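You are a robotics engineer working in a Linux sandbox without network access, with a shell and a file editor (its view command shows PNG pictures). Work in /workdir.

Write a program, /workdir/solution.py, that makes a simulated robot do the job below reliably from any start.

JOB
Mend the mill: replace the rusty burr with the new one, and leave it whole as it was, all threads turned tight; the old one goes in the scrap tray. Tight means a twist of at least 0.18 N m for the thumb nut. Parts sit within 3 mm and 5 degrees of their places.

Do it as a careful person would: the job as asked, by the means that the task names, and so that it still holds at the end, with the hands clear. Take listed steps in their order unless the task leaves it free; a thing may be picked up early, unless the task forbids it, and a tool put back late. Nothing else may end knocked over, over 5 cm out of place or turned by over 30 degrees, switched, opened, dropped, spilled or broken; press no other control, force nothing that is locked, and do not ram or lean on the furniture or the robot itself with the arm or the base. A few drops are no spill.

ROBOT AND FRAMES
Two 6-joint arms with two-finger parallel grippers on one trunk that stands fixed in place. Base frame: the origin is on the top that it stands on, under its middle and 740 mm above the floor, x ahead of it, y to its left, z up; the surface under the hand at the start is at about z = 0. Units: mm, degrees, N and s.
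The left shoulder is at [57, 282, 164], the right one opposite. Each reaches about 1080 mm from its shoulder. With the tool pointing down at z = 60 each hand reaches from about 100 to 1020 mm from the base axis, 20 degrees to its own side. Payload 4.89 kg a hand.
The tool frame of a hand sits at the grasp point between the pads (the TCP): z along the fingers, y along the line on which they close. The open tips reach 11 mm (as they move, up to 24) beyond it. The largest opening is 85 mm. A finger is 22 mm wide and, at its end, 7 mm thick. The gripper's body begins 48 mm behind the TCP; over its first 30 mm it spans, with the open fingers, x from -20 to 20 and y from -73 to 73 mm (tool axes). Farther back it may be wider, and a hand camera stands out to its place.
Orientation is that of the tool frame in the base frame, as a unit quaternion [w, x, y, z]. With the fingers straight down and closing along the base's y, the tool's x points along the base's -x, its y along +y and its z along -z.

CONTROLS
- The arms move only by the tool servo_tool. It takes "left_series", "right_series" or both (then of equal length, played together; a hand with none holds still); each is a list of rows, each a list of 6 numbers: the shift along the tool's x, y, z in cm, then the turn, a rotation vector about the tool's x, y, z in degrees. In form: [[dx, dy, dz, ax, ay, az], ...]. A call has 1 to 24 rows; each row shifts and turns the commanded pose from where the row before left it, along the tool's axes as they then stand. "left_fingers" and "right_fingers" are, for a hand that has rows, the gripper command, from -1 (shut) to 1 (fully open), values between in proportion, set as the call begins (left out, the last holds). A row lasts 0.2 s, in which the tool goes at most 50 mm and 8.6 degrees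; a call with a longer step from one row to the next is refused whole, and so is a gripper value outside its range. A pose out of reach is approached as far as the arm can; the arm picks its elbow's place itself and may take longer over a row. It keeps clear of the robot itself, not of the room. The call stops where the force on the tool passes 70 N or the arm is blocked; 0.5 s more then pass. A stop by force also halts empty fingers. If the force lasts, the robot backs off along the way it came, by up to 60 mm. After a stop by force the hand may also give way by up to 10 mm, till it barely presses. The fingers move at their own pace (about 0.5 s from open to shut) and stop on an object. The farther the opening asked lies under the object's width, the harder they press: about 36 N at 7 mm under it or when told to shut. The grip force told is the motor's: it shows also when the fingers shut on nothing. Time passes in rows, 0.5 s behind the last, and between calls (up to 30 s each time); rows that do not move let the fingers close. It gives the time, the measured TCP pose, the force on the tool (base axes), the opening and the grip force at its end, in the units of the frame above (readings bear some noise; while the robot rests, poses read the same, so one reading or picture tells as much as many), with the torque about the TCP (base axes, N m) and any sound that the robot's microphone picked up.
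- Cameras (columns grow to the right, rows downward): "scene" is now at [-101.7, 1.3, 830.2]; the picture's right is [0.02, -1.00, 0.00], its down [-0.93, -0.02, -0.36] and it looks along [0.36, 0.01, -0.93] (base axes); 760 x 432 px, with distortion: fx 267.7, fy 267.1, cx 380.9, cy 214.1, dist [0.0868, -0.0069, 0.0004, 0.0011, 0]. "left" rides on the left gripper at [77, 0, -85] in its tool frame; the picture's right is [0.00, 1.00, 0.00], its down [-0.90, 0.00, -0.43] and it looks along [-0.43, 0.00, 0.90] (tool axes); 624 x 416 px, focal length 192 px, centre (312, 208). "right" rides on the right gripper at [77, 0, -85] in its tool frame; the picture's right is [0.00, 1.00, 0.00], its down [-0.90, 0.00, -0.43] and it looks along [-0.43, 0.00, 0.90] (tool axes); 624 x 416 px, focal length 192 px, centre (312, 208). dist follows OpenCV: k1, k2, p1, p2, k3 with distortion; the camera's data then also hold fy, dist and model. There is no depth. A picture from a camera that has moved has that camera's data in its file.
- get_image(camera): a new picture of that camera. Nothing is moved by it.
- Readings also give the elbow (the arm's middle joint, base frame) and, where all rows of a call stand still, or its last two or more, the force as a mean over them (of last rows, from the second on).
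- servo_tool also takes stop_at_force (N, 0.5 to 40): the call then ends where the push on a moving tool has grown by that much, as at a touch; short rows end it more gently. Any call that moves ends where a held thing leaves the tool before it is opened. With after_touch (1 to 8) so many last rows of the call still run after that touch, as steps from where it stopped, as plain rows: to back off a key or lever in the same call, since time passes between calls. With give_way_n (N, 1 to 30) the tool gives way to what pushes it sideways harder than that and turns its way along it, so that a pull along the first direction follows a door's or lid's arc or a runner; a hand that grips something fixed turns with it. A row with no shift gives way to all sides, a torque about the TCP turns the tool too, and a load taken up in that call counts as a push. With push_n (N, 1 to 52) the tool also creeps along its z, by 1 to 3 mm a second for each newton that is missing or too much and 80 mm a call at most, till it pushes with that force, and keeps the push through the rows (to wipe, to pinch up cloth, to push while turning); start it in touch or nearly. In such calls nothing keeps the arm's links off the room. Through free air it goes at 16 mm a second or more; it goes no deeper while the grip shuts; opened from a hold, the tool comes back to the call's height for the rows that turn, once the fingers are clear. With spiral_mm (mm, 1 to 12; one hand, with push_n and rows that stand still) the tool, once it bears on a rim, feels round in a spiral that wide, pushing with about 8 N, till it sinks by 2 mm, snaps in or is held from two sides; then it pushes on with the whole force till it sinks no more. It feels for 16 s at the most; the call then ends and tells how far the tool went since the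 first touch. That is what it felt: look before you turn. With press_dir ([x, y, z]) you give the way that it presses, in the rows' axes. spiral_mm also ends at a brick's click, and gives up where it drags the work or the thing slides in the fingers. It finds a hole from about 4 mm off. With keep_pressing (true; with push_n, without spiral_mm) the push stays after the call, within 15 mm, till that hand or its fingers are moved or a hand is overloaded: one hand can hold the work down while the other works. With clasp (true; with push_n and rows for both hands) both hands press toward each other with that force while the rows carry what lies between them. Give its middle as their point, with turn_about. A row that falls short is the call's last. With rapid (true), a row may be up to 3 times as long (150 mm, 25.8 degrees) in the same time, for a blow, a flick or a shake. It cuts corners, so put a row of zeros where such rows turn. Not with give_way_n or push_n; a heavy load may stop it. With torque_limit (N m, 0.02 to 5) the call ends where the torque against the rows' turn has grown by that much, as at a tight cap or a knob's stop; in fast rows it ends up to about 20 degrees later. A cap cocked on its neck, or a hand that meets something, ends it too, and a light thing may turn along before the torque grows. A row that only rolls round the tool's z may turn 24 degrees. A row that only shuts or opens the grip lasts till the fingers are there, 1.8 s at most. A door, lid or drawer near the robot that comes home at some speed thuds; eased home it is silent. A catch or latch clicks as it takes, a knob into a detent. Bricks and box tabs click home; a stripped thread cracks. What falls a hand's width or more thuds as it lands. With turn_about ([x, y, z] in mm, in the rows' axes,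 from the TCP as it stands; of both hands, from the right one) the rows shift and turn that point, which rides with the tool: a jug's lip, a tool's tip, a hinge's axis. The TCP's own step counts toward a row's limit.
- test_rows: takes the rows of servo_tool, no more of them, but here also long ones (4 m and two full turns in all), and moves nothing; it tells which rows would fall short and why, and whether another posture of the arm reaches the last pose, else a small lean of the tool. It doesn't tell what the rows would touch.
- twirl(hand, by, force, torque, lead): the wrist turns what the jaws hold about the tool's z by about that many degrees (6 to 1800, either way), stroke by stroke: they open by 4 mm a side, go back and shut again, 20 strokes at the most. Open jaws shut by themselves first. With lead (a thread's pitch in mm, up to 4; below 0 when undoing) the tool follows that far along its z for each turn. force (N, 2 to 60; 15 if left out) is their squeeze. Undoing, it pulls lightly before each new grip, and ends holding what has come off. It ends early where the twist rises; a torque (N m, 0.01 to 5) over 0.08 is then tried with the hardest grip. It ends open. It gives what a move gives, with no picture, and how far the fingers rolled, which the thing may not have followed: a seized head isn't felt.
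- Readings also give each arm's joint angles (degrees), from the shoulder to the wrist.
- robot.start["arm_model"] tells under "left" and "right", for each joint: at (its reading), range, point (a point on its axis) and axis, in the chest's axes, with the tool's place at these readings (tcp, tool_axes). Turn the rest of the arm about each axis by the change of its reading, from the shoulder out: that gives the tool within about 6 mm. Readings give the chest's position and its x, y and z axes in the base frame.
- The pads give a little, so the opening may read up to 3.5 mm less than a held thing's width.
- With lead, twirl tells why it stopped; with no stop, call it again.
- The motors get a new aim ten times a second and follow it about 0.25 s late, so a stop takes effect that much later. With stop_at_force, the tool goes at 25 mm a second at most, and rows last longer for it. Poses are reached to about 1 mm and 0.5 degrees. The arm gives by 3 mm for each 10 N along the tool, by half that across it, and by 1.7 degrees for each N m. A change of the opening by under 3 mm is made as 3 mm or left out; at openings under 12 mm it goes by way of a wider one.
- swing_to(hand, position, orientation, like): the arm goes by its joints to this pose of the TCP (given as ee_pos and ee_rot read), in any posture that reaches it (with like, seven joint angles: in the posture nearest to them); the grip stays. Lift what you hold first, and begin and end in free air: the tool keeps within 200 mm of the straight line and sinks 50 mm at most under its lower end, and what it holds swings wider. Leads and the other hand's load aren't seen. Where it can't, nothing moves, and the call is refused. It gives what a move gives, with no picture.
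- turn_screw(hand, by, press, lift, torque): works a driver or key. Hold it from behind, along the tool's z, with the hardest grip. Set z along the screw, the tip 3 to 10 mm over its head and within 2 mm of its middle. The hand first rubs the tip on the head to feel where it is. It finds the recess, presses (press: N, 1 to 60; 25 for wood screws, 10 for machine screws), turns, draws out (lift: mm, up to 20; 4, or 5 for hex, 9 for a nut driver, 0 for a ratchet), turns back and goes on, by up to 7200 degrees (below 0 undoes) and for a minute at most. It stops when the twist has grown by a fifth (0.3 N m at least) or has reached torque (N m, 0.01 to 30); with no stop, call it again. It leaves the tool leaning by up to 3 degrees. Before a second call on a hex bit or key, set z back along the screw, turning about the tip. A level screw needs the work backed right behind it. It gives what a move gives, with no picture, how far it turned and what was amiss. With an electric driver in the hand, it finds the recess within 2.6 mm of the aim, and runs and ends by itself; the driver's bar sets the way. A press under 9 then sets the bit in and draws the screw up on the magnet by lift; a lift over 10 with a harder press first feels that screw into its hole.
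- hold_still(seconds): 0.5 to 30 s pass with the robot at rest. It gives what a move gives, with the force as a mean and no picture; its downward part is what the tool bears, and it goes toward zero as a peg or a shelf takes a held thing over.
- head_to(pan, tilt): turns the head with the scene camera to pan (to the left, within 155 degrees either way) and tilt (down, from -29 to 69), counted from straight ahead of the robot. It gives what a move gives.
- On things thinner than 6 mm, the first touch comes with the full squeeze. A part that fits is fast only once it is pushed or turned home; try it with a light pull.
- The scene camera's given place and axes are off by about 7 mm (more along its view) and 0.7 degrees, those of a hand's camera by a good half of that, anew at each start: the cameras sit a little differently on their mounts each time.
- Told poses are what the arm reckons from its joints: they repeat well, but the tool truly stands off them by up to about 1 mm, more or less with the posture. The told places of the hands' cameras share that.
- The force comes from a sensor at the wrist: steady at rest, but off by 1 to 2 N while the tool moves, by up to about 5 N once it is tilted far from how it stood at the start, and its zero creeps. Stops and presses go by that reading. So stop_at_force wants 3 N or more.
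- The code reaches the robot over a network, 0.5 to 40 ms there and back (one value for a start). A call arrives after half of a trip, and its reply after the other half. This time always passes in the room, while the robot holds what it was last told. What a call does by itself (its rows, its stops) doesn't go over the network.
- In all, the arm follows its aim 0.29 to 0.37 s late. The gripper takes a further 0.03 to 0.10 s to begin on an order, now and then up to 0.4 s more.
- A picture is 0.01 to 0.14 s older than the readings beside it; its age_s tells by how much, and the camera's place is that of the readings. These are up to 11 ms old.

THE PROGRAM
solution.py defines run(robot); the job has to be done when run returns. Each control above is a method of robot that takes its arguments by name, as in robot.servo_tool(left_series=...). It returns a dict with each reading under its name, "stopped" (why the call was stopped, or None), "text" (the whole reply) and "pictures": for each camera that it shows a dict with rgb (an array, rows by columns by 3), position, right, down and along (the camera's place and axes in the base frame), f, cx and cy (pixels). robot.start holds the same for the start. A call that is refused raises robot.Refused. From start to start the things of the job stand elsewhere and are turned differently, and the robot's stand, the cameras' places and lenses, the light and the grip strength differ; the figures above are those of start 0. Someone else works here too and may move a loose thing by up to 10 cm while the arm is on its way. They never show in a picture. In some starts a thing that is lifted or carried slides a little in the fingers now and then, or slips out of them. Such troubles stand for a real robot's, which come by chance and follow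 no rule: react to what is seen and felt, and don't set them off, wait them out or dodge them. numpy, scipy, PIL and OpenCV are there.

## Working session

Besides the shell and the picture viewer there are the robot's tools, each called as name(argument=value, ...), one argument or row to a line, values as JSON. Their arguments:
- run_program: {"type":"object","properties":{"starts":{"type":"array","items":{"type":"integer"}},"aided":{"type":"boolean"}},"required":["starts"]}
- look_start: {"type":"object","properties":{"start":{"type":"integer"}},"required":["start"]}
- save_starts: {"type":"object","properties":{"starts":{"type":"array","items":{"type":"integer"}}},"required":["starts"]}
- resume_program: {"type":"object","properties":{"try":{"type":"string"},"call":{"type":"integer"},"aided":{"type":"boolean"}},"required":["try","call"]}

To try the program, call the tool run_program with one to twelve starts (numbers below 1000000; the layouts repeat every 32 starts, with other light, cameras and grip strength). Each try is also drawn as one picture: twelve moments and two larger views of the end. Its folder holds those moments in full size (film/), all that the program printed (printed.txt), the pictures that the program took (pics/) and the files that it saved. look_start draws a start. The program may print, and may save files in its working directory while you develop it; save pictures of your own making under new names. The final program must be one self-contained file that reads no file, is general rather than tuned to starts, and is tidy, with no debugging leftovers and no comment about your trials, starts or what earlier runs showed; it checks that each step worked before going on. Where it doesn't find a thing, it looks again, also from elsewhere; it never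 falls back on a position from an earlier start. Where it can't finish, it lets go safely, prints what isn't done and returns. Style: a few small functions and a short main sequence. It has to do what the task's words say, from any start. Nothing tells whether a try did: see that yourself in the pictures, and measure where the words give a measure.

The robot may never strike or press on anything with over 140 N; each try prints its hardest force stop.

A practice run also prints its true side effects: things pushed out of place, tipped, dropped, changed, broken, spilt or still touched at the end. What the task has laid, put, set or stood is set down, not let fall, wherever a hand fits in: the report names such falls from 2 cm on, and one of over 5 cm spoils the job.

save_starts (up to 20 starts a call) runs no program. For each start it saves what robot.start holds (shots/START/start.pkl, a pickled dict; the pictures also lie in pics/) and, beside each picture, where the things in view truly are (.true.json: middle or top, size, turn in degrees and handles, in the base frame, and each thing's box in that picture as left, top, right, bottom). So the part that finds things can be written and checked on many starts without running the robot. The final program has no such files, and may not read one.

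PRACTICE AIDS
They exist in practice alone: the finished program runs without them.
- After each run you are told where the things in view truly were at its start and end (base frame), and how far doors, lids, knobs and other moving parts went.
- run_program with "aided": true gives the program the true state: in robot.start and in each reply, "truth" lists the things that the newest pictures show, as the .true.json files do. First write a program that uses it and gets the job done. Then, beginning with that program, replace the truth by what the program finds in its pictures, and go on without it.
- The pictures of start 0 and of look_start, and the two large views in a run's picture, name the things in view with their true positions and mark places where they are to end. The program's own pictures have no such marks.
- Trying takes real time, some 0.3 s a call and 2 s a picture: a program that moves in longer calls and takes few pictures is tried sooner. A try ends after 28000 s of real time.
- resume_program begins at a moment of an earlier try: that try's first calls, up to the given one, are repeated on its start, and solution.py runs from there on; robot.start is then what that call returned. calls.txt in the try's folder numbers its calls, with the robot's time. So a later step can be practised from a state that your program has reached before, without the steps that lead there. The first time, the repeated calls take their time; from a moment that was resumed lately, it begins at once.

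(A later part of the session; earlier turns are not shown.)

```bash
cd /workdir; cat src/1_geometry.py src/3_hand.py
```

```text
"""Mend the mill: take it apart, swap the rusty burr for the new one, and put it together again.

The right hand does the work and finds everything with its camera, by matching models of the parts.
Poses are 4 x 4 matrices in the base frame; lengths are in mm and angles in degrees.
"""
from collections import namedtuple
from itertools import chain, compress, product

import cv2
import numpy as np
from numpy.linalg import inv, norm
from scipy import ndimage
from scipy.spatial.transform import Rotation


# ---------------------------------------------------------------- geometry

def frame(position=(0, 0, 0), yaw=0.0, rotation=None):
    pose = np.eye(4)
    pose[:3, :3] = Rotation.from_euler("z", yaw, degrees=True).as_matrix() if rotation is None else rotation
    pose[:3, 3] = position
    return pose


def turn(x=0.0, y=0.0, z=0.0):
    return frame(rotation=Rotation.from_rotvec([x, y, z], degrees=True).as_matrix())


def lifted(pose, height):
    return frame((0, 0, height)) @ pose


def apply(pose, points):
    return points @ pose[:3, :3].T + pose[:3, 3]


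def unit(vectors):
    return vectors / np.maximum(norm(vectors, axis=-1, keepdims=True), 1e-9)


def heading(pose):
    """The turn of a pose about the vertical, from -120 to 240 as the wrist has it."""
    return (np.degrees(np.arctan2(-pose[0, 1], pose[1, 1])) + 120) % 360 - 120


def tilt(pose):
    return np.degrees(np.arccos(np.clip(pose[2, 2], -1, 1)))


def offset(start, end):
    """The shift and the rotation vector that lead from one pose to another."""
    rotation = Rotation.from_matrix(end[:3, :3] @ start[:3, :3].T)
    return np.r_[end[:3, 3] - start[:3, 3], rotation.as_rotvec(degrees=True)]


def close_to(poses, pose):
    """Which poses lie within about 30 mm or 25 degrees of another."""
    return norm((poses - pose)[:, :3] * [1, 1, 1, 0.02], axis=(1, 2)) < 0.6


def nudged(pose, step):
    return frame(pose[:3, 3] + step[:3], rotation=(turn(*step[3:]) @ pose)[:3, :3])


def at_height(pose, height):
    return lifted(pose, height - pose[2, 3])


def spun(pose, angle):
    return nudged(pose, (0, 0, 0, 0, 0, angle))


def downward(position, yaw):
    """The tool pointing straight down, with its camera on the side away from yaw."""
    return frame(position, yaw) @ turn(y=180)


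def between(start, goal, step, angle=8.4):
    """Evenly spaced poses from one to another, by a turn about the vertical that the wrist can make."""
    swing = heading(goal) - heading(start)
    change = offset(start, spun(goal, -swing))
    count = int(max(norm(change[:3]) / step, (abs(swing) + norm(change[3:])) / angle)) + 1
    return np.array([spun(nudged(start, change * share), swing * share) for share in np.linspace(0, 1, count + 1)])


# ---------------------------------------------------------------- shapes

def circle(radius, corners=32):
    angle = np.arange(corners) * 2 * np.pi / corners
    return radius * np.c_[np.cos(angle), np.sin(angle)]


def box(half_x, half_y):
    return np.array([[1.0, 1], [-1, 1], [-1, -1], [1, -1]]) * [half_x, half_y]


def rounded(half_x, half_y, radius):
    arcs = circle(radius, 12)[np.add.outer([0, 3, 6, 9], range(4)).ravel() % 12]
    return np.repeat(box(half_x - radius, half_y - radius), 4, axis=0) + arcs


def solid(outline, heights, colour="iron", scales=1.0, at=(0, 0)):
    """A convex body, given as rings of one outline at rising heights."""
    scales = np.broadcast_to(scales, len(heights))
    return np.array([np.c_[outline * s + at, np.full(len(outline), z)] for z, s in zip(heights, scales)]), colour


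def hole(outline, height, facing=1, at=(0, 0)):
    """The rim of a hole in a level face."""
    return np.c_[outline + at, np.full(len(outline), height)], [0, 0, 40 * facing]


# Bounds on log(red / green), log(green / blue) and log brightness, each counted from the table's.
COLOURS = {
    "table": ((-0.1, -0.1, -1.2), (0.11, 0.17, 0.6)),
    "iron": ((0, -0.05, -4), (0.5, 0.5, -0.85)),
    "steel": ((0.11, 0.02, -1.3), (0.38, 0.45, 1)),
    "brass": ((0.1, 0.68, -3), (0.75, 4, 1)),
    "wood": ((0.22, 0.3, -1.1), (0.45, 0.63, 1)),
    "rust": ((0.52, 0.28, -2), (0.92, 0.8, 1)),
    "red": ((0.55, -0.1, -3), (4, 0.8, 1)),
    "blue": ((-0.7, -1, -3), (0.06, -0.18, 1)),
}


class Shape:
    """Convex solids and hole rims, sampled along their edges."""

    def __init__(self, solids, holes=(), spacing=2.5):
        edges, self.hulls = [], []
        for rings, colour in solids:
            ahead = np.roll(rings, -1, axis=1)
            sides = unit(np.cross(ahead[:-1] - rings[:-1], rings[1:] - rings[:-1]))
            up = np.tile([0.0, 0, 1], (1, rings.shape[1], 1))
            faces = np.concatenate([-up, sides, up]) * np.r_[40, np.diff(rings[:, 0, 2]), 40][:, None, None]
            level = np.concatenate([rings, ahead, faces[:-1], faces[1:]], 2)
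            rising = np.concatenate([rings[:-1], rings[1:], 20 * sides, 20 * np.roll(sides, 1, axis=1)], 2)
            rows = np.concatenate([level, rising]).reshape(-1, 12)
            edges.append(np.c_[rows, np.tile([*rings.mean((0, 1)), list(COLOURS).index(colour)], (len(rows), 1))])
            normals = np.vstack([sides.reshape(-1, 3), [[0, 0, -1], [0, 0, 1]]])
            self.hulls.append((normals, (rings.reshape(-1, 3) @ normals.T).max(0)))
        for ring, facing in holes:
            edges.append(np.c_[ring, np.roll(ring, -1, axis=0), np.tile([*facing, 0, 0, 0, 0, 0, 0, -1], (len(ring), 1))])
        edges = np.vstack(edges)
        counts = np.maximum(1, np.round(norm(edges[:, 3:6] - edges[:, :3], axis=1) / spacing)).astype(int)
        share = np.concatenate([(np.arange(n) + 0.5) / n for n in counts])[:, None]
        start, end, self.left, self.right, core, colour = np.hsplit(np.repeat(edges, counts, axis=0), [3, 6, 9, 12, 15])
        self.points, self.tangents = start + share * (end - start), unit(end - start)
        self.inner, self.colour = 0.75 * self.points + 0.25 * core, colour[:, 0].astype(int)
        self.sharp = (unit(self.left) * unit(self.right)).sum(1) < 0.5
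        self.middle = (self.points.min(0) + self.points.max(0)) / 2
        self.radius = norm(self.points - self.middle, axis=1).max()
        self.sparse = self.points[np.unique(self.points // 10, axis=0, return_index=True)[1]]

    def distance(self, points):
        """How far points lie outside the shape, at least."""
        distance = norm(points - self.middle, axis=-1) - self.radius
        near = distance < 80
        distance[near] = np.min([(points[near] @ normals.T - offsets).max(-1) for normals, offsets in self.hulls], axis=0)
        return distance

    def lowest(self, pose):
        return (self.points @ pose[2, :3]).min() + pose[2, 3]

    def hides(self, eye, points, margin):
        """Which points cannot be seen from the eye."""
        near = norm(np.cross(unit(points - eye), self.middle - eye), axis=1) < self.radius + 2
        hidden, rays = np.zeros(len(points), bool), points[near] - eye
        for normals, offsets in self.hulls:
            rate = rays @ normals.T + 1e-9
            meet = (offsets + margin - normals @ eye) / rate
            hidden[near] |= np.where(rate < 0, meet, 0).max(1, initial=0) < np.where(rate > 0, meet, 1).min(1, initial=1)
        return hidden

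    def seen_edges(self, eye):
        """The samples on the silhouette, and on creases between faces that both show wide enough."""
        sight = (eye - self.points) / ((eye - self.points) ** 2).sum(1, keepdims=True)
        left, right = (self.left * sight).sum(1), (self.right * sight).sum(1)
        index = np.flatnonzero(((left > 0) != (right > 0)) | (self.sharp & (np.minimum(left, right) > 0.02)))
        return index[~self.hides(eye, self.points[index], -0.2)]


def burr_shape(colour):
    return Shape([solid(rounded(23, 23, 7.1), (0, 22), colour)], [hole(circle(17.4, 40), 22), hole(circle(14), 0, -1)])


def finger_reach(opening):
    """How far the finger tips lie beyond the TCP."""
    return np.sqrt(57.15 ** 2 - (opening / 2 - 4.93) ** 2) - 32.5


def gripper_shape(opening):
    tip, solids = finger_reach(opening), [solid(box(20, 73), (-120, -48))]
    for side in (1, -1):
        solids.append(solid(box(11.2, 4), (tip - 40, tip), at=(0, side * (opening / 2 + 4))))
        solids.append(solid(box(15, 24), (-60, tip - 38), at=(0, side * (opening / 2 + 23))))
    return Shape(solids, spacing=6)


HALF_FLANGE = np.array([[14.9, -28.3], [72, -12.3], [78, -7.3], [78, 7.3], [72, 12.3], [14.9, 28.3]])
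BODY = Shape([solid(rounded(95, 60, 11), (0, 9.4)), solid(box(82, 47.7), (9.4, 61.5)),
              solid(rounded(85.5, 50.6, 4), (61.5, 77.7)), solid(rounded(83.4, 49, 6.9), (77.7, 84))]
             + [solid(circle(9, 12), (84, 100), at=(x, 0)) for x in (66, -66)]
             + [solid(circle(3, 8), (100, 115), "steel", at=(x, 0)) for x in (66, -66)], spacing=4)
SHAFT = Shape([solid(circle(6.1, 16), (100, 150.7), "steel"), solid(circle(5.6, 6), (150.7, 160.3), "steel")], spacing=1.2)
HOPPER = Shape([solid(np.vstack([HALF_FLANGE, -HALF_FLANGE]), (0, 3), "red"),
                solid(circle(1, 48), (3, 23.3, 42), "red", (21.8, 30.15, 30.15))],
               [hole(circle(26.4, 48), 42)] + [hole(circle(3.5, 12), z, facing, (x, 0))
                                               for x in (66, -66) for z, facing in ((3, 1), (0, -1))])
NUT = Shape([solid(circle(8.5, 24), (0, 6.3), "brass"), solid(circle(12.1), (6.3, 20), "brass")],
            [hole(circle(3.1, 12), 20), hole(circle(3.1, 12), 0, -1)], spacing=2)
CRANK = Shape([solid(circle(12), (0, 16.3)), solid(box(42.5, 6.9), (0, 3.7), at=(42.5, 0)),
               solid(circle(1), (3.7, 16.3, 29.2, 36), "wood", (6.9, 12.1, 12.3, 6.4), (75.2, 0))])
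BLOCK = Shape([solid(rounded(49.4, 37.2, 7.2), (0, 20), "wood")], spacing=4)
TRAY = Shape([solid(rounded(59.6, 49.6, 9.3), (0, 4), "blue")]
             + [solid(box(52, 1.5), (4, 28), "blue", at=(0, y)) for y in (48.1, -48.1)]
             + [solid(box(1.5, 42), (4, 28), "blue", at=(x, 0)) for x in (58.1, -58.1)], spacing=4)
ARM_BASE, IDLE_BASE = np.array([60.0, -420.0]), np.array([60.0, 420.0])
# The head's post, the idle arm's base and shoulder, and the shelf on the wall.
FIXTURES = Shape([solid(circle(42, 12), (0, 500)), solid(circle(75, 12), (0, 235), at=IDLE_BASE),
                  solid(box(75, 100) @ turn(z=45)[:2, :2], (95, 235), at=IDLE_BASE - 71),
                  solid(box(200, 900), (550, 950), at=(625, 0))], spacing=50)


# ---------------------------------------------------------------- the hand

STILL = [[0.0] * 6]
GIVE = np.array([0.012, 0.012, 0.025])  # cm for each N
UPPER_ARM, FOREARM = 425, 392


class Failure(Exception):
    """The job cannot go on."""


class Mishap(Exception):
    """A step went wrong, and is worth another attempt."""


def rows_along(poses):
    steps = [offset(np.eye(4), inv(before) @ after) for before, after in zip(poses, poses[1:])]
    return [(step / [10, 10, 10, 1, 1, 1]).tolist() for step in steps]


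def crossing(start, goal, level, farthest=np.inf):
    """The stops on a level way from over one pose to over another. The tool crosses upright, and may keep near the robot."""
    upright = [downward((min(pose[0, 3], farthest), pose[1, 3], level), heading(pose)) for pose in (start, goal)]
    return [at_height(start, level), *upright, at_height(goal, level)]


def roll(angle):
    """Rows that turn the downward tool about the vertical."""
    count = int(abs(angle) / 23.9) + 1
    return [[0, 0, 0, 0, 0, -angle / count]] * count


def rise(height):
    return [[0, 0, -height / 10, 0, 0, 0]]


class Hand:
    """One arm. It keeps track of the commanded pose (aim), from which rows are counted."""

    def __init__(self, robot, side):
        self.robot, self.side, self.reply = robot, side, robot.start
        self.aim, self.load, self.free_force = self.pose(), None, self.read("force")

    def read(self, name):
        return np.array(self.reply[f"{self.side}_{name}"], float)

    def pose(self):
        return frame(self.read("ee_pos"), rotation=Rotation.from_quat(np.roll(self.read("ee_rot"), -1)).as_matrix())

    def play(self, rows, opening=None, **options):
        """Plays rows, and tells whether they were stopped."""
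        options[f"{self.side}_series"] = np.array(rows, float).tolist()
        if opening is not None:
            options[f"{self.side}_fingers"] = opening / 42.5 - 1
        start, self.reply = self.aim[:3, 3], self.robot.servo_tool(**options)
        for row in rows:
            self.aim = self.aim @ frame(10 * np.array(row[:3])) @ turn(*row[3:])
        stopped, way = self.reply["stopped"], unit(self.aim[:3, 3] - start)
        if stopped and "row's line" in stopped:
            self.aim = frame(start + way * (way @ (self.read("ee_pos") - start)), rotation=self.aim[:3, :3])
        elif stopped or "push_n" in options or "out of reach" in self.reply["text"] or not self.is_at(self.aim):
            self.aim = self.pose()
        if self.load and self.read("width") < 14:
            part, self.load = self.load, None
            part.pose = self.pose() @ part.held
            raise Mishap(f"the {part.name} slipped out of the fingers")
        return bool(stopped)

    def is_at(self, pose):
        return np.abs(offset(self.pose(), pose)).max() < 3.5

    def move(self, goal, opening=None, step=40, **options):
        rows = rows_along(between(self.aim, goal, step)) + STILL
        return any(self.play(rows[first:first + 24], opening, **options) for first in range(0, len(rows), 24))

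    def arrive(self, goal, opening=None, step=40):
        """Moves through free air, makes good what that misses by, and tells whether the hand is there."""
        for _ in range(2):
            if np.abs(offset(self.aim, goal)).max() > 0.1 and self.move(goal, opening, step):
                break
        self.free_force = self.read("force")
        return self.is_at(goal)

    def bear(self, push):
        """Shifts the tool a little, until it pushes on what it holds with a force given in its own axes."""
        self.play(STILL * 3)
        for _ in range(4):
            missing = push + (self.read("mean force") - self.free_force) @ self.aim[:3, :3]
            if np.abs(missing).max() < 0.6:
                break
            self.play([[*(missing * GIVE), 0, 0, 0]] + STILL * 3)

    def grip(self, opening):
        self.play(STILL * 2, opening)
        return self.read("width")

    def can_pass(self, stops, steps):
        rows = sum((rows_along(between(*leg, 45)) for leg in zip([self.aim, *stops], stops, steps)), [])
        return "every row" in self.robot.test_rows(**{f"{self.side}_series": rows})["text"]

    def reaches(self, goal):
        """Whether the arm can go to a pose from above, the last of the way along the fingers, and leave it straight up."""
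        back, level = goal @ frame((0, 0, -55)), max(self.aim[2, 3], 220)
        stops = [*crossing(self.aim, back, level), back, goal, lifted(goal, 20), at_height(goal, level)]
        return self.can_pass(stops, (300, 300, 200, 300, 70, 30, 30, 100))

    def sidestep(self):
        """Moves a little aside, if the robot's own body is in the way up."""
        for shift in np.vstack([(0, 0), circle(6, 8), circle(12, 8), circle(24, 8)]):
            aside = frame((*shift, 0)) @ self.aim
            if self.can_pass([aside, lifted(aside, 20), at_height(aside, max(aside[2, 3] + 20, 220))], (40, 8, 25)):
                if shift.any():
                    self.move(frame((*4 * unit(shift), 0)) @ aside, step=5, stop_at_force=8)
                return

    def draw_back(self):
        self.move(self.aim @ frame((0, 0, -45)), step=15)
        self.sidestep()


def placed_balls(poses, balls):
    """Balls (centre and radius) that ride with a pose, for each of many poses."""
    centres = balls[:, :3] @ poses[:, :3, :3].transpose(0, 2, 1) + poses[:, None, :3, 3]
    return np.dstack([centres, np.broadcast_to(balls[:, 3], centres.shape[:2])])


def finger_balls(opening):
    tip, half = finger_reach(opening), opening / 2
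    balls = [(x, half + 3.5, tip - depth, 3.5) for x in (-9, 0, 9) for depth in (3.5, 12, 21)]
    linkage = np.linspace((0, half + 21, tip - 49, 14), (0, 57 + half / 8, -64 - half / 2, 16), 4)
    balls = np.vstack([balls, (0, half + 10, tip - 34, 11), (0, half + 4, tip - 58, 20), (0, 32, -80, 20), linkage])
    return np.vstack([balls, balls * [1, -1, 1, 1]])


def hand_balls(tools, opening, load=None):
    """The right hand with its camera, wrist, forearm and load as balls, for each of many tool poses."""
    body = [(0, 0, -z, radius) for z, radius in ((72, 22), (112, 42), (135, 45), (165, 46), (200, 48))]
    body += [(45, 0, -115, 22), (77, 0, -95, 28)]
    if load:
        body += [(*point, -0.6) for point in apply(load.held, load.shape.sparse)]
    wrist = tools[:, :3, 3] - 242 * tools[:, :3, 2]
    outward = wrist[:, :2] - ARM_BASE
    plane = np.arctan2(outward[:, 1], outward[:, 0]) - np.arcsin(134 / np.maximum(norm(outward, axis=1), 135))
    across = np.c_[-np.sin(plane), np.cos(plane), 0 * plane]
    housing = wrist + 100 * unit(np.cross(across, tools[:, :3, 2]))
    end = housing - 127 * across
    inward = np.r_[ARM_BASE, 163] - end
    span = norm(inward, axis=1, keepdims=True)
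    bend = np.arccos(np.clip((span ** 2 + FOREARM ** 2 - UPPER_ARM ** 2) / (2 * span * FOREARM), -1, 1))
    forearm = unit(inward) * np.cos(bend) + unit(np.cross(across, inward)) * np.sin(bend)
    joints = np.stack([wrist, housing, housing - 64 * across] + [end + length * forearm for length in range(0, 301, 60)], 1)
    joints = np.dstack([joints, np.broadcast_to([52] * 4 + [46] * 5, joints.shape[:2])])
    return np.hstack([placed_balls(tools, np.vstack([finger_balls(opening), body])), joints])
```

```bash
cd /workdir; cat src/6_handling.py
```

```text
# ---------------------------------------------------------------- picking up and setting down

# A tool pose in a part's frame. If the part can't be fitted with it, rest is how it is set down and then is the
# grasp after that. slack is how far the width in the fingers may be off.
Grasp = namedtuple("Grasp", "pose cost rest then slack", defaults=(None, None, 3.5))


def leaning(tools):
    return np.degrees(np.arccos(np.clip(-tools[..., 2, 2], -1, 1)))


def wrist_can(tools):
    """Which tool poses lean little enough and keep the wrist's last joint off its ends."""
    outward = tools[:, :2, 3] - ARM_BASE
    plane = np.degrees(np.arctan2(outward[:, 1], outward[:, 0]) - np.arcsin(134 / np.maximum(norm(outward, axis=1), 135)))
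    return (leaning(tools) < 58) & (np.abs(plane - [heading(tool) for tool in tools]) < 160)


def fitting_grasps(part):
    """Grasps with which a part can be fitted to the mill."""
    for yaw in part.yaws:
        pose = turn(z=yaw) @ part.grip
        yield Grasp(pose, 0.1 * abs(heading(part.pose @ pose) - 85) + 0.3 * (part.period > 90) * abs((yaw + 90) % 180 - 90))


def righting_grasps(part):
    """Slanted grasps at a part's waist, to set it down upright or, failing that, on its side."""
    level = np.degrees(np.arctan2(part.pose[2, 1], part.pose[2, 0])) if part.period == 0 else 0
    tip = finger_reach(part.width)
    for yaw, slant in product(level + np.array(part.flips), np.outer((10, 20, 35, 45, 55, 70, 90, 110, 125, 135, 145), (1, -1)).flat):
        waist, rest = frame(part.waist, yaw), turn(z=-yaw)
        then = turn(z=yaw - 180 if part.period < 180 else 0) @ part.grip
        if abs(slant) > 60:
            rest, then = turn(y=-90 * np.sign(slant)) @ rest, waist @ turn(y=190 + 45 * np.sign(slant)) @ frame((0, 0, 5 - tip))
        rest, slanted = on_table(part, rest), waist @ turn(y=180 + slant)
        for bite, shift in product((12, 8, 5, 2.5), (0, 4, -4)):
            yield Grasp(slanted @ frame((shift, 0, bite - tip)), 0.2 * abs(slant) - 2 * bite + abs(shift), rest, then)


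def rough_grasps(part, proper):
    """Grasps at any turn, good enough to carry a part that is hemmed in to a place with room for a proper one."""
    tip, rest = finger_reach(part.width), on_table(part, part.pose)
    tools = rest @ [grasp.pose for grasp in proper]
    efforts = [effort(grasp, 60) for grasp in proper] + grounding(tools, part.opening) + 1000 * (leaning(tools) > 57)
    for yaw, lean in product(range(-75, 196, 15), (0, 20, -20, 35, -35, 50, -50)):
        slanted = inv(part.pose) @ downward(apply(part.pose, part.waist), yaw) @ turn(y=lean)
        for bite, shift in product((8, 4), (0, 5, -5)):
            cost = 50 + 0.3 * abs(lean) - 2 * bite + 2 * abs(shift)
            yield Grasp(slanted @ frame((shift, 0, bite - tip)), cost, rest, proper[efforts.argmin()].pose, 0.6 * part.width)


def effort(grasp, detour):
    return grasp.cost + (0 if grasp.rest is None else detour * (1 + tilt(grasp.rest) / 90 + (grasp.slack > 5)))


def grounding(tools, opening):
    balls = hand_balls(tools, opening)
    return 200 * np.maximum(balls[..., 3] - balls[..., 2], 0).sum(-1)


def charged(grasps, costs, most):
    """The grasps with more costs added, less those that then cost too much."""
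    return [grasp._replace(cost=grasp.cost + cost) for grasp, cost in zip(grasps, costs) if grasp.cost + cost < most]


def sound(part, grasps):
    """Charges grasps for fouling the part on the way in, and the table as it is set down."""
    grasps = list(grasps)
    poses = np.array([grasp.pose for grasp in grasps])
    costs = grounding([np.eye(4) if grasp.rest is None else grasp.rest for grasp in grasps] @ poses, part.width)
    for back in (0, 6, 14, 24):
        fingers = placed_balls(poses @ frame((0, 0, -back)), finger_balls(part.opening))
        depth = fingers[..., 3] - part.shape.distance(fingers[..., :3])
        costs += (3 * np.maximum(depth + 1, 0) + 40 * np.maximum(depth - 0.5, 0)).sum(-1)
    return charged(grasps, costs, 800)


def roomy(bench, part, grasps):
    """Charges grasps for how much the hand is hemmed in, and for misses at the same place."""
    tools = part.pose @ np.reshape([grasp.pose for grasp in grasps], (-1, 4, 4))
    grasps, tools = compress(grasps, wrist_can(tools)), tools[wrist_can(tools)]
    ways = (tools @ frame((0, 0, -25)), part.opening), (tools, part.opening), (tools, part.width)
    costs = 10 * sum(bench.crowding(hand_balls(*way), 2, part, 0.007) for way in ways) + 0.3 * np.maximum(leaning(tools) - 45, 0)
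    for missed in bench.missed:
        costs += 300 * close_to(tools, missed)
    return charged(grasps, costs, 2500)


def plan_grasp(bench, part):
    """The best grasp that the arm can reach."""
    if part.mounted:
        return min(fitting_grasps(part), key=lambda grasp: abs(heading(part.pose @ grasp.pose) - heading(bench.mill.pose) - 180))
    proper, refused = sound(part, chain(fitting_grasps(part), righting_grasps(part))), []
    grasps = roomy(bench, part, proper + sound(part, rough_grasps(part, proper)))
    for grasp in sorted(grasps, key=lambda grasp: effort(grasp, 500 if part.parked else 60)):
        if not any(np.allclose(grasp.pose[:3, :3], other) for other in refused):
            if bench.hand.reaches(part.pose @ grasp.pose):
                return grasp
            refused.append(grasp.pose[:3, :3])
    raise Failure(f"the {part.name} lies where the hand cannot grip it")


def miss(bench, tool, reason):
    bench.missed.append(tool)
    raise Mishap(reason)


def approach(bench, part):
    """Brings the open hand over the part, until a look from there shows it where it was expected. Gives the grasp."""
    for _ in range(6):
        grasp, expected = plan_grasp(bench, part), part.pose
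        if not bench.travel(expected @ grasp.pose @ frame((0, 0, -60 if part.mounted else -45)), part.opening):
            miss(bench, expected @ grasp.pose, f"the hand did not get to the {part.name}")
        if bench.hand.read("width") < part.opening - 3:
            bench.hand.grip(part.opening)
        view = bench.look()
        if part.mounted and not bench.track(bench.mill, [view]):
            bench.find_moved(bench.mill)
        elif not bench.track(part, [view]):
            bench.missed.append(expected @ grasp.pose)
            bench.find_loose(part)
        else:
            bench.check_upright(part, [view])
            if np.abs(offset(expected, part.pose)).max() < 3:
                return grasp
    raise Mishap(f"the {part.name} did not stay in place")


def take(bench, part, grasp):
    hand, goal = bench.hand, part.pose @ grasp.pose
    hand.move(goal @ frame((0, 0, -38)))
    hand.move(goal, step=5, stop_at_force=8)
    if norm(offset(hand.pose(), goal)[:3]) > 4:
        miss(bench, goal, f"the fingers met something on their way to the {part.name}")
    if abs(hand.grip(0) - part.width) > grasp.slack:
        miss(bench, goal, f"the fingers missed the {part.name}")
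    closing = hand.pose()[:3, 1]
    part.pose = frame(closing * (closing @ (hand.pose() - goal)[:3, 3])) @ part.pose
    if tilt(part.pose) < 5:
        bench.track(part, [bench.look()], 2)
    part.held, bench.missed = inv(hand.pose()) @ part.pose, []


def lift_off(bench, part):
    """Lifts the gripped part straight up, clear of what it sat on."""
    hand, threaded = bench.hand, norm(part.pose[:2, 3] - bench.mill.pose[:2, 3]) < 20
    hand.load, part.mounted = part, False
    if hand.move(lifted(hand.aim, max(170 - part.pose[2, 3], 15) if threaded else 15), step=5, stop_at_force=20):
        raise Mishap(f"the {part.name} is caught")
    hand.sidestep()


def release(bench, part):
    hand = bench.hand
    part.pose, hand.load = hand.pose() @ part.held, None
    hand.grip(part.opening)
    hand.draw_back()


def back_off(bench):
    """Puts down what is held, lets go, and draws the hand away."""
    hand, part = bench.hand, bench.hand.load
    if part:
        hand.load = None
        hand.move(lifted(hand.aim, -(hand.pose() @ part.held)[2, 3]), step=5, stop_at_force=5)
        release(bench, part)
    elif hand.aim[2, 3] < 200:
        if hand.read("width") > 5:
            hand.grip(min(hand.read("width") + 8, 85))
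        hand.draw_back()


def plan_spot(bench, part, rest, then):
    """A pose on the table, near by and with room round it, in which to set the held part down and grasp it again."""
    hand, grasp = bench.hand, inv(part.held)
    places = np.mgrid[105:410:15, -270:440:15, 10:11].reshape(3, -1).T
    places = places[np.abs(norm(places[:, :2] - ARM_BASE, axis=1) - 557) < 293]
    places = places[bench.crowding(np.c_[places, np.full(len(places), 6)][:, None], 20, part, 0) == 0]
    if bench.hopper.mounted and bench.hopper_place is not None:
        places = places[HOPPER.distance(apply(inv(bench.hopper_place), places)) > part.shape.radius + 25]
    rest = frame((*-apply(rest, part.shape.middle)[:2], 0)) @ rest
    spots = np.array([frame((x, y, 0), yaw - heading(rest @ grasp)) @ rest for x, y, _ in places for yaw in range(-60, 181, 30)])
    costs = np.array([0.2 * norm(offset(hand.aim, tool)[:2]) + 0.05 * abs(heading(tool) - heading(hand.aim)) for tool in spots @ grasp])
    costs[~wrist_can(spots @ then)] = np.inf
    for some in np.array_split(np.arange(len(spots)), 8):
        placing, taking = hand_balls(spots[some] @ grasp, part.opening, part), hand_balls(spots[some] @ then, part.opening)
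        costs[some] += bench.crowding(placing, 28, part, 0) + 30 * bench.crowding(np.hstack([placing, taking]), 7, part, 0.13)
    for _ in range(80):
        spot = spots[costs.argmin()]
        if hand.reaches(spot @ grasp) and hand.reaches(spot @ then):
            return spot
        costs[close_to(spots, spot)] = np.inf
    raise Failure(f"there is no room for the {part.name}")


def set_down(bench, part, target, goal=None):
    """Sets the held part down gently, and checks that it rests at the target. A tool pose to do it with may be given."""
    hand, goal = bench.hand, target @ inv(part.held) if goal is None else goal
    if not bench.travel(lifted(goal, 18)):
        raise Mishap(f"the hand did not get to the place for the {part.name}")
    if not hand.move(lifted(goal, -5), step=4, stop_at_force=5):
        raise Mishap(f"the {part.name} did not touch down")
    release(bench, part)
    part.pose, part.parked = target, True
    if not bench.track(part, [bench.look()], 15):
        raise Mishap(f"the {part.name} did not stay where it was put")


def park(bench, part):
    set_down(bench, part, plan_spot(bench, part, np.eye(4), inv(part.held)))


def fetch(bench, part):
    """Picks the part up so that it can be fitted, setting it upright first if it has to."""
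    for _ in range(6):
        grasp = approach(bench, part)
        take(bench, part, grasp)
        if part in bench.nuts and min(norm((bench.mill.pose @ nut.seat - part.pose)[:3, 3]) for nut in bench.nuts) < 12:
            unscrew(bench, part)
        lift_off(bench, part)
        if grasp.rest is None:
            return
        set_down(bench, part, plan_spot(bench, part, grasp.rest, grasp.then))
    raise Mishap(f"the {part.name} is not upright")


def bring(bench, part, finish):
    """Fetches a part and finishes with it, and begins again after a mishap."""
    for _ in range(9):
        try:
            fetch(bench, part)
            return finish(bench, part)
        except Mishap as mishap:
            print(f"Trying again: {mishap}.")
            back_off(bench)
            if not part.mounted:
                bench.find_loose(part)
    raise Failure(f"the {part.name} could not be handled")
```

```bash
cd /workdir; cat src/7_job.py
```

```text
# ---------------------------------------------------------------- the job

STROKE = -80, 205
TIGHT = 0.27


def make_room(robot, hand):
    """Takes both hands away from the far side of the table, and raises the idle one with its shoulder turned away."""
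    idle = Hand(robot, "left")
    x, y, z = hand.aim[:3, 3]
    hand.move(downward((min(x, 290), y, max(z, 300)), 0))
    hand.move(STATIONS[1])
    x, y, z = idle.aim[:3, 3]
    idle.move(downward((min(x, 300), y, max(z, 400)), 0))
    idle.move(downward((120, 170, 700), 0))


def measure_mill(bench):
    """Measures the mill, its parts and the error of the camera's mount from close by. Gives the pictures, if they bear it out."""
    hand, mill, crank, close, apparent = bench.hand, bench.mill, bench.crank, [], []
    rough = nearest_alike(bench.hopper.pose, frame(yaw=-90), 180)
    for yaw, height in ((20, 240), (120, 215), (200, 240), (heading(rough) + 180, 215)):
        hand.move(downward((*rough[:2, 3], height), yaw))
        close.append(bench.look())
        starts = sweep(HOPPER, [spun(rough, angle) for angle in range(-12, 13, 3)], close[-1:], [], 20, 1.5)
        apparent.append(at_height(best_fit(HOPPER, starts[:2], close[-1:])[1], 0))
    mill.pose = calibrate(bench.lens, [(BODY, np.eye(4)), (HOPPER, bench.hopper.seat), (CRANK, crank.seat @ turn(y=3))]
                          + [(NUT, nut.seat) for nut in bench.nuts], close, apparent)
    mill.pose = nearest_alike(mill.pose, frame(yaw=-90), 180)
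    for part in (bench.hopper, bench.rusty, *bench.nuts):
        part.pose, part.mounted = mill.pose @ part.seat, True
    turned = [mill.pose @ crank.seat @ turn(z=angle) @ turn(y=3) for angle in range(0, 360, 3)]
    score, pose = best_fit(CRANK, sweep(CRANK, turned, close, bench.others(), 2, 1)[:2], close, bench.others())
    if score < SURE or not bench.track(bench.hopper, close):
        return []
    crank.seat = crank.seat @ turn(z=heading(pose) - heading(mill.pose))
    crank.pose, bench.shaft.pose = pose, at_height(mill.pose @ crank.seat, 0)
    crank.mounted = bench.shaft.mounted = True
    return close


def find_mill(bench):
    """Finds the mill from above and measures it, afresh if that does not work out. Gives the pictures."""
    for _ in range(3):
        views, bench.lens = [], None
        for thing in bench.things:
            thing.pose, thing.mounted = None, False
        for station in STATIONS[:2]:
            bench.hand.move(station)
            views.append(bench.look())
        bench.find_stack([(bench.hopper, 100), (bench.mill, 0)], views)
        close = measure_mill(bench)
        if close:
            return views + close
    raise Failure("the mill does not look as expected")


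def survey(bench):
    """Finds all things, and the free space between them."""
    make_room(bench.robot, bench.hand)
    views = find_mill(bench)
    bench.find_stack([(bench.block, 0), (bench.new, 20)], views)
    bench.find_stack([(bench.tray, 0)], views)
    bench.space.carve(views, bench.others())


def keep_room(bench):
    """Chooses a place for the bulky hopper before the small parts take up the table."""
    hopper = bench.hopper
    hopper.held = inv(hopper.grip)
    bench.hopper_place = plan_spot(bench, hopper, np.eye(4), hopper.grip)


def regrip(hand, nut, yaw, height):
    """Takes a new grip on a nut that is on its stud, and gives the twist that the empty hand reads."""
    hand.grip(36)
    hand.play(roll(yaw - heading(hand.aim)) + rise(np.clip(height, 104, 110) + nut.grip[2, 3] - hand.aim[2, 3]) + STILL)
    slack = hand.read("moment")[2]
    if abs(hand.grip(0) - nut.width) > 3.5:
        raise Mishap("the thumb nut is not on its stud")
    return slack


def comes_off(hand, unloaded):
    """Pulls lightly at the gripped nut, then till it clears the stud, and tells whether it follows. If not, the hand goes back."""
    start = hand.aim
    for lift, most in ((4, 4.5), (8, 3)):
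        hand.play(rise(4) + STILL * 3)
        hand.aim = lifted(start, lift)
        if unloaded - hand.read("mean force")[2] > most:
            hand.play(rise(-lift))
            return False
    return True


def unscrew(bench, nut):
    """Turns the gripped nut off its stud. A stiff one gives only slowly at first, while the fingers slide round it."""
    hand, (low, high), height = bench.hand, STROKE, nut.pose[2, 3]
    for _ in range(60):
        regrip(hand, nut, low, height)
        unloaded = hand.read("mean force")[2]
        stiff = hand.play(roll(high - low), torque_limit=0.15)
        if stiff:
            hand.move(spun(hand.aim, high - heading(hand.aim)))
        else:
            height += (high - low) / 360
        nut.held = inv(hand.pose()) @ frame((*hand.pose()[:2, 3], 110), heading(hand.aim) + 180)
        if (stiff or height > 110.1) and comes_off(hand, unloaded):
            nut.pose = hand.pose() @ nut.held
            return
    raise Failure("a thumb nut does not come off")


def tighten(hand, nut):
    """Turns the nut on in small steps, and tells whether it got tight."""
    slack = regrip(hand, nut, 150, 104)
    for _ in range(30):
        hand.play(roll(-4) + STILL)
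        if hand.read("moment")[2] - slack > TIGHT:
            return True
    return False


def screw_on(bench, nut):
    """Turns the nut down its stud until the twist rises at the end of the thread, and then tight."""
    hand, (low, high), height = bench.hand, STROKE, 110
    hand.load = None
    for _ in range(16):
        regrip(hand, nut, high, height)
        stopped = hand.play(roll(low - high), torque_limit=0.1)
        height -= (high - heading(hand.aim)) / 360
        if stopped and height < 104.6 and tighten(hand, nut):
            return
    raise Mishap("the thumb nut does not get tight")


def measure_hold(bench, part, view):
    """The pose of the part in the hand, where it may have slid down or turned since it was gripped."""
    expected, others = view.tool @ part.held, bench.others(part)
    turns = (0, -4, 4, -8, 8) if part.period > 90 else (0,)
    starts = [lifted(spun(expected, angle), -slide) for slide in (0, 2, 4, 7, 10) for angle in turns]
    starts.sort(key=lambda start: -match(part.shape, start, [view], others))
    score, pose = best_fit(part.shape, starts[:4], [view], others, HELD)
    return inv(view.tool) @ pose if score > 0.25 else part.held


def seat_pose(bench, part):
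    """Where the part has to go, turned the way that suits the hand best."""
    seat = bench.mill.pose @ part.seat
    if part is bench.crank:
        seat[:2, 3] = bench.shaft.pose[:2, 3]
    return nearest_alike(seat, downward((0, 0, 0), heading(bench.mill.pose) + 180) @ part.held, part.period)


def hover(bench, part, height):
    """Holds the part over its seat, and gives the tool pose that seats it, going by a new picture."""
    hand = bench.hand
    for _ in range(4):
        expected = seat_pose(bench, part) @ inv(part.held)
        if norm(offset(hand.aim, expected)[:2]) > 8:
            bench.travel(lifted(expected, height))
        elif hand.move(lifted(expected, height), step=5, stop_at_force=part.force):
            return expected
        view = bench.look()
        if not bench.track(bench.mill, [view]):
            bench.find_moved(bench.mill)
            continue
        part.held = measure_hold(bench, part, view)
        goal = seat_pose(bench, part) @ inv(part.held)
        if np.abs(offset(hand.pose(), goal)[[0, 1, 5]]).max() < 2.5:
            return goal
        hand.move(at_height(goal, hand.aim[2, 3]))
    raise Mishap(f"the {part.name} cannot be lined up")


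def insert(bench, part):
    """Lowers the held part onto its seat, feeling for it where it catches."""
    hand, extra = bench.hand, 6 if part in bench.nuts else 0
    if norm(part.seat[:2, 3]) < 20 and part.seat[2, 3] + part.entry < 166:
        hand.move(at_height(hover(bench, part, 172 - part.seat[2, 3]), hand.aim[2, 3]))
    for _ in range(1 if part is bench.crank else 3):
        goal = lifted(hover(bench, part, part.entry + extra + 4), extra)
        hand.move(at_height(goal, hand.aim[2, 3]))
        hand.move(at_height(hand.aim, goal[2, 3] - 6), step=4, stop_at_force=part.force)
        for feeling in ({}, {"spiral_mm": 3}):
            if hand.pose()[2, 3] - goal[2, 3] > 2:
                hand.play(STILL * 2, push_n=part.force + 2, press_dir=(-hand.aim[2, :3]).tolist(), **feeling)
        if hand.pose()[2, 3] - goal[2, 3] < 2:
            return
        hand.move(at_height(hand.aim, goal[2, 3] + part.entry + 4), step=10)
    park(bench, part)
    if part is bench.crank:
        square_shaft(bench)
    raise Mishap(f"the {part.name} did not go home")


def sits_right(bench, part, views):
    seat = part.pose = nearest_alike(bench.mill.pose @ part.seat, part.pose, part.period)
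    return bench.track(part, views, 4) and norm(offset(seat, part.pose)[:2]) < 3 and abs(offset(seat, part.pose)[5]) < 7


def check_seated(bench, part):
    """Checks by sight that the part sits at its place on the mill, from both sides if one look leaves a doubt."""
    part.pose, part.mounted = nearest_alike(bench.mill.pose @ part.seat, part.pose, part.period), True
    views = [bench.look()]
    if bench.track(bench.mill, views) and sits_right(bench, part, views):
        return
    if not sits_right(bench, part, look_from_both_sides(bench, 210)):
        part.mounted = False
        raise Mishap(f"the {part.name} does not sit right")


def fit_part(bench, part):
    insert(bench, part)
    if part in bench.nuts:
        screw_on(bench, part)
    release(bench, part)
    check_seated(bench, part)


def look_from_both_sides(bench, height):
    for _ in range(3):
        views = []
        for side in (-70, 70):
            yaw = np.clip(heading(bench.mill.pose) + 180 + side, -60, 190)
            bench.travel(downward((*bench.mill.pose[:2, 3], height), yaw), 64)
            views.append(bench.look())
        if bench.track(bench.mill, views):
            return views
        bench.find_moved(bench.mill)
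    raise Failure("the mill does not stay in place")


def reach_shaft(bench):
    """Puts the open fingers round the shaft, and gives the tool pose at which they face its flats when it is square."""
    hand, shaft = bench.hand, bench.shaft
    for _ in range(3):
        views, others = look_from_both_sides(bench, 195), bench.others(shaft)
        square = nearest_alike(at_height(bench.mill.pose @ bench.crank.seat, 0), frame(yaw=-110), 60)
        shaft.pose = best_fit(SHAFT, sweep(SHAFT, [square], views, others, 3, 0.5), views, others)[1]
        flats = downward((*shaft.pose[:2, 3], 177), heading(square) + 180)
        if bench.travel(lifted(flats, 18), 24) and not hand.move(flats, step=5, stop_at_force=8):
            return flats
    raise Failure("the fingers do not get round the shaft")


def square_shaft(bench):
    """Turns the shaft's hexagon so that the crank will point the way it did.

    A grip brings it onto its flats, unless the fingers meet its corners, and then they stay wider open.
    """
    hand, flats = bench.hand, reach_shaft(bench)
    for _ in range(4):
        hand.move(spun(flats, 30))
        across_corners = hand.grip(0)
        hand.grip(24)
        hand.move(flats)
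        if hand.grip(0) < across_corners - 0.5:
            hand.grip(24)
            hand.move(lifted(hand.aim, 18))
            return
    raise Failure("the shaft does not turn square")


def level_crank(bench):
    """The crank has play on the shaft and droops when let go. Pressed down at its hub, it comes up again."""
    hand = bench.hand
    hub = frame((*bench.shaft.pose[:2, 3], 164.2), heading(bench.mill.pose @ bench.crank.seat))
    touch = hub @ turn(y=2) @ downward((0, 0, finger_reach(0)), 180)
    if bench.travel(lifted(touch, 14)) and hand.grip(0) < 2:
        hand.move(lifted(touch, -4), step=2, stop_at_force=3)
        hand.bear(np.array([0, 0, 6]))
        hand.play([[0.06, 0, 0, 0, 0, 0]] * 3 + STILL * 3)
        hand.play(rise(0.17) * 20)
        hand.move(lifted(touch, 20), step=10)


def fit_crank(bench, crank):
    hand = bench.hand
    insert(bench, crank)
    hand.move(spun(hand.aim, offset(hand.pose() @ crank.held, bench.mill.pose @ crank.seat)[5]))
    release(bench, crank)
    for limit in (3.8, 3.8, 4, 4.3, 4.6):
        level_crank(bench)
        views, seat = look_from_both_sides(bench, 210), bench.mill.pose @ crank.seat
        starts = [lifted(seat, z) @ turn(z=yaw) @ turn(y=droop) for z in (0, 1.5) for yaw in (-3, 0, 3) for droop in (2, 4.5)]
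        score, crank.pose = best_fit(CRANK, starts, views, bench.others(crank), (2, 2, 2, 5, 5, 5))
        error = offset(seat, crank.pose)
        crank.mounted = score > SURE and norm(error[:3]) < 4 and tilt(crank.pose) < 7
        if not crank.mounted:
            raise Mishap("the crank does not sit right")
        if norm(error[3:]) < limit:
            return
    raise Mishap("the crank hangs askew")


def roomiest(bench, choices, opening, thing):
    """Of several series of tool poses for handling a thing, the one that leaves most room and that the arm can reach."""
    def cost(tools):
        return bench.crowding(hand_balls(tools, opening), 15, thing, 0.2).sum() + 0.1 * abs(heading(tools[0]) - 120)

    for tools in sorted(np.array(choices), key=cost):
        if wrist_can(tools).all() and all(bench.hand.reaches(tool) for tool in tools):
            return tools
    raise Failure("the scrap tray is out of reach")


def discard(bench, burr):
    """Sets the burr down in the middle of the scrap tray, with the tool upright, as there is little room there."""
    tray, height = bench.tray, -burr.shape.lowest(downward((0, 0, 0), 0) @ burr.held)
    for _ in range(3):
        target = lifted(tray.pose, 4)
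        choices = [[target @ downward((0, 0, height), yaw)] for yaw in range(0, 360, 90)]
        goal, = roomiest(bench, choices, burr.opening, burr)
        bench.travel(lifted(goal, 80))
        if not bench.track(tray, [bench.look()], 36):
            bench.find_moved(tray)
        elif norm(offset(target, tray.pose)[:2]) < 6:
            return set_down(bench, burr, target, goal)
    raise Mishap("the scrap tray did not stay in place")


def scrap(bench):
    """Puts the rusty burr in the tray. Should it slip into a corner there, out of the fingers' reach, it may stay."""
    burr = bench.rusty
    try:
        bring(bench, burr, discard)
    except Failure:
        if burr.pose is None or (np.abs(apply(inv(bench.tray.pose) @ burr.pose, burr.waist)) > (48, 38, 30)).any():
            raise


def restore_tray(bench):
    """Draws the tray back by one of its walls, if a falling part has knocked it far aside."""
    hand, tray, place = bench.hand, bench.tray, bench.tray_place
    walls = [turn(z=90 * side) @ downward((0, 48.1 + 10 * (side % 2), 36), yaw) for side in range(4) for yaw in (0, 180)]
    for _ in range(4):
        if place is None or norm(offset(tray.pose, place)[:2]) < 35 and abs(offset(tray.pose, place)[5]) < 20:
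            return
        start, goal = roomiest(bench, [[tray.pose @ wall, place @ wall] for wall in walls], 24, tray)
        if bench.travel(lifted(start, 45), 24) and not hand.move(start, step=5, stop_at_force=8):
            hand.grip(0)
            hand.move(goal, step=5, stop_at_force=12)
            hand.grip(24)
        hand.move(lifted(hand.aim, 45))
        bench.find_moved(tray)
    raise Mishap("the scrap tray is out of place")


def run(robot):
    bench = Bench(robot)
    steps = [("finding the things", survey),
             ("finding room for the parts", keep_room),
             ("taking off the crank", bring, bench.crank, park),
             *[("taking off a thumb nut", bring, nut, park) for nut in bench.nuts],
             ("taking off the hopper", bring, bench.hopper, park),
             ("putting the rusty burr in the scrap tray", scrap),
             ("fitting the new burr", bring, bench.new, fit_part),
             ("fitting the hopper", bring, bench.hopper, fit_part),
             *[("tightening a thumb nut", bring, nut, fit_part) for nut in bench.nuts],
             ("squaring the shaft", square_shaft),
             ("fitting the crank", bring, bench.crank, fit_crank),
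             ("leaving the tray in its place", restore_tray)]
    try:
        while steps:
            _, action, *arguments = steps[0]
            action(bench, *arguments)
            steps.pop(0)
        print("The mill is mended.")
    except (Failure, Mishap, robot.Refused) as trouble:
        print(f"Stopped: {trouble}. Not done: {', '.join(step[0] for step in steps)}.")
        back_off(bench)
    bench.hand.move(at_height(bench.hand.aim, 300))
```

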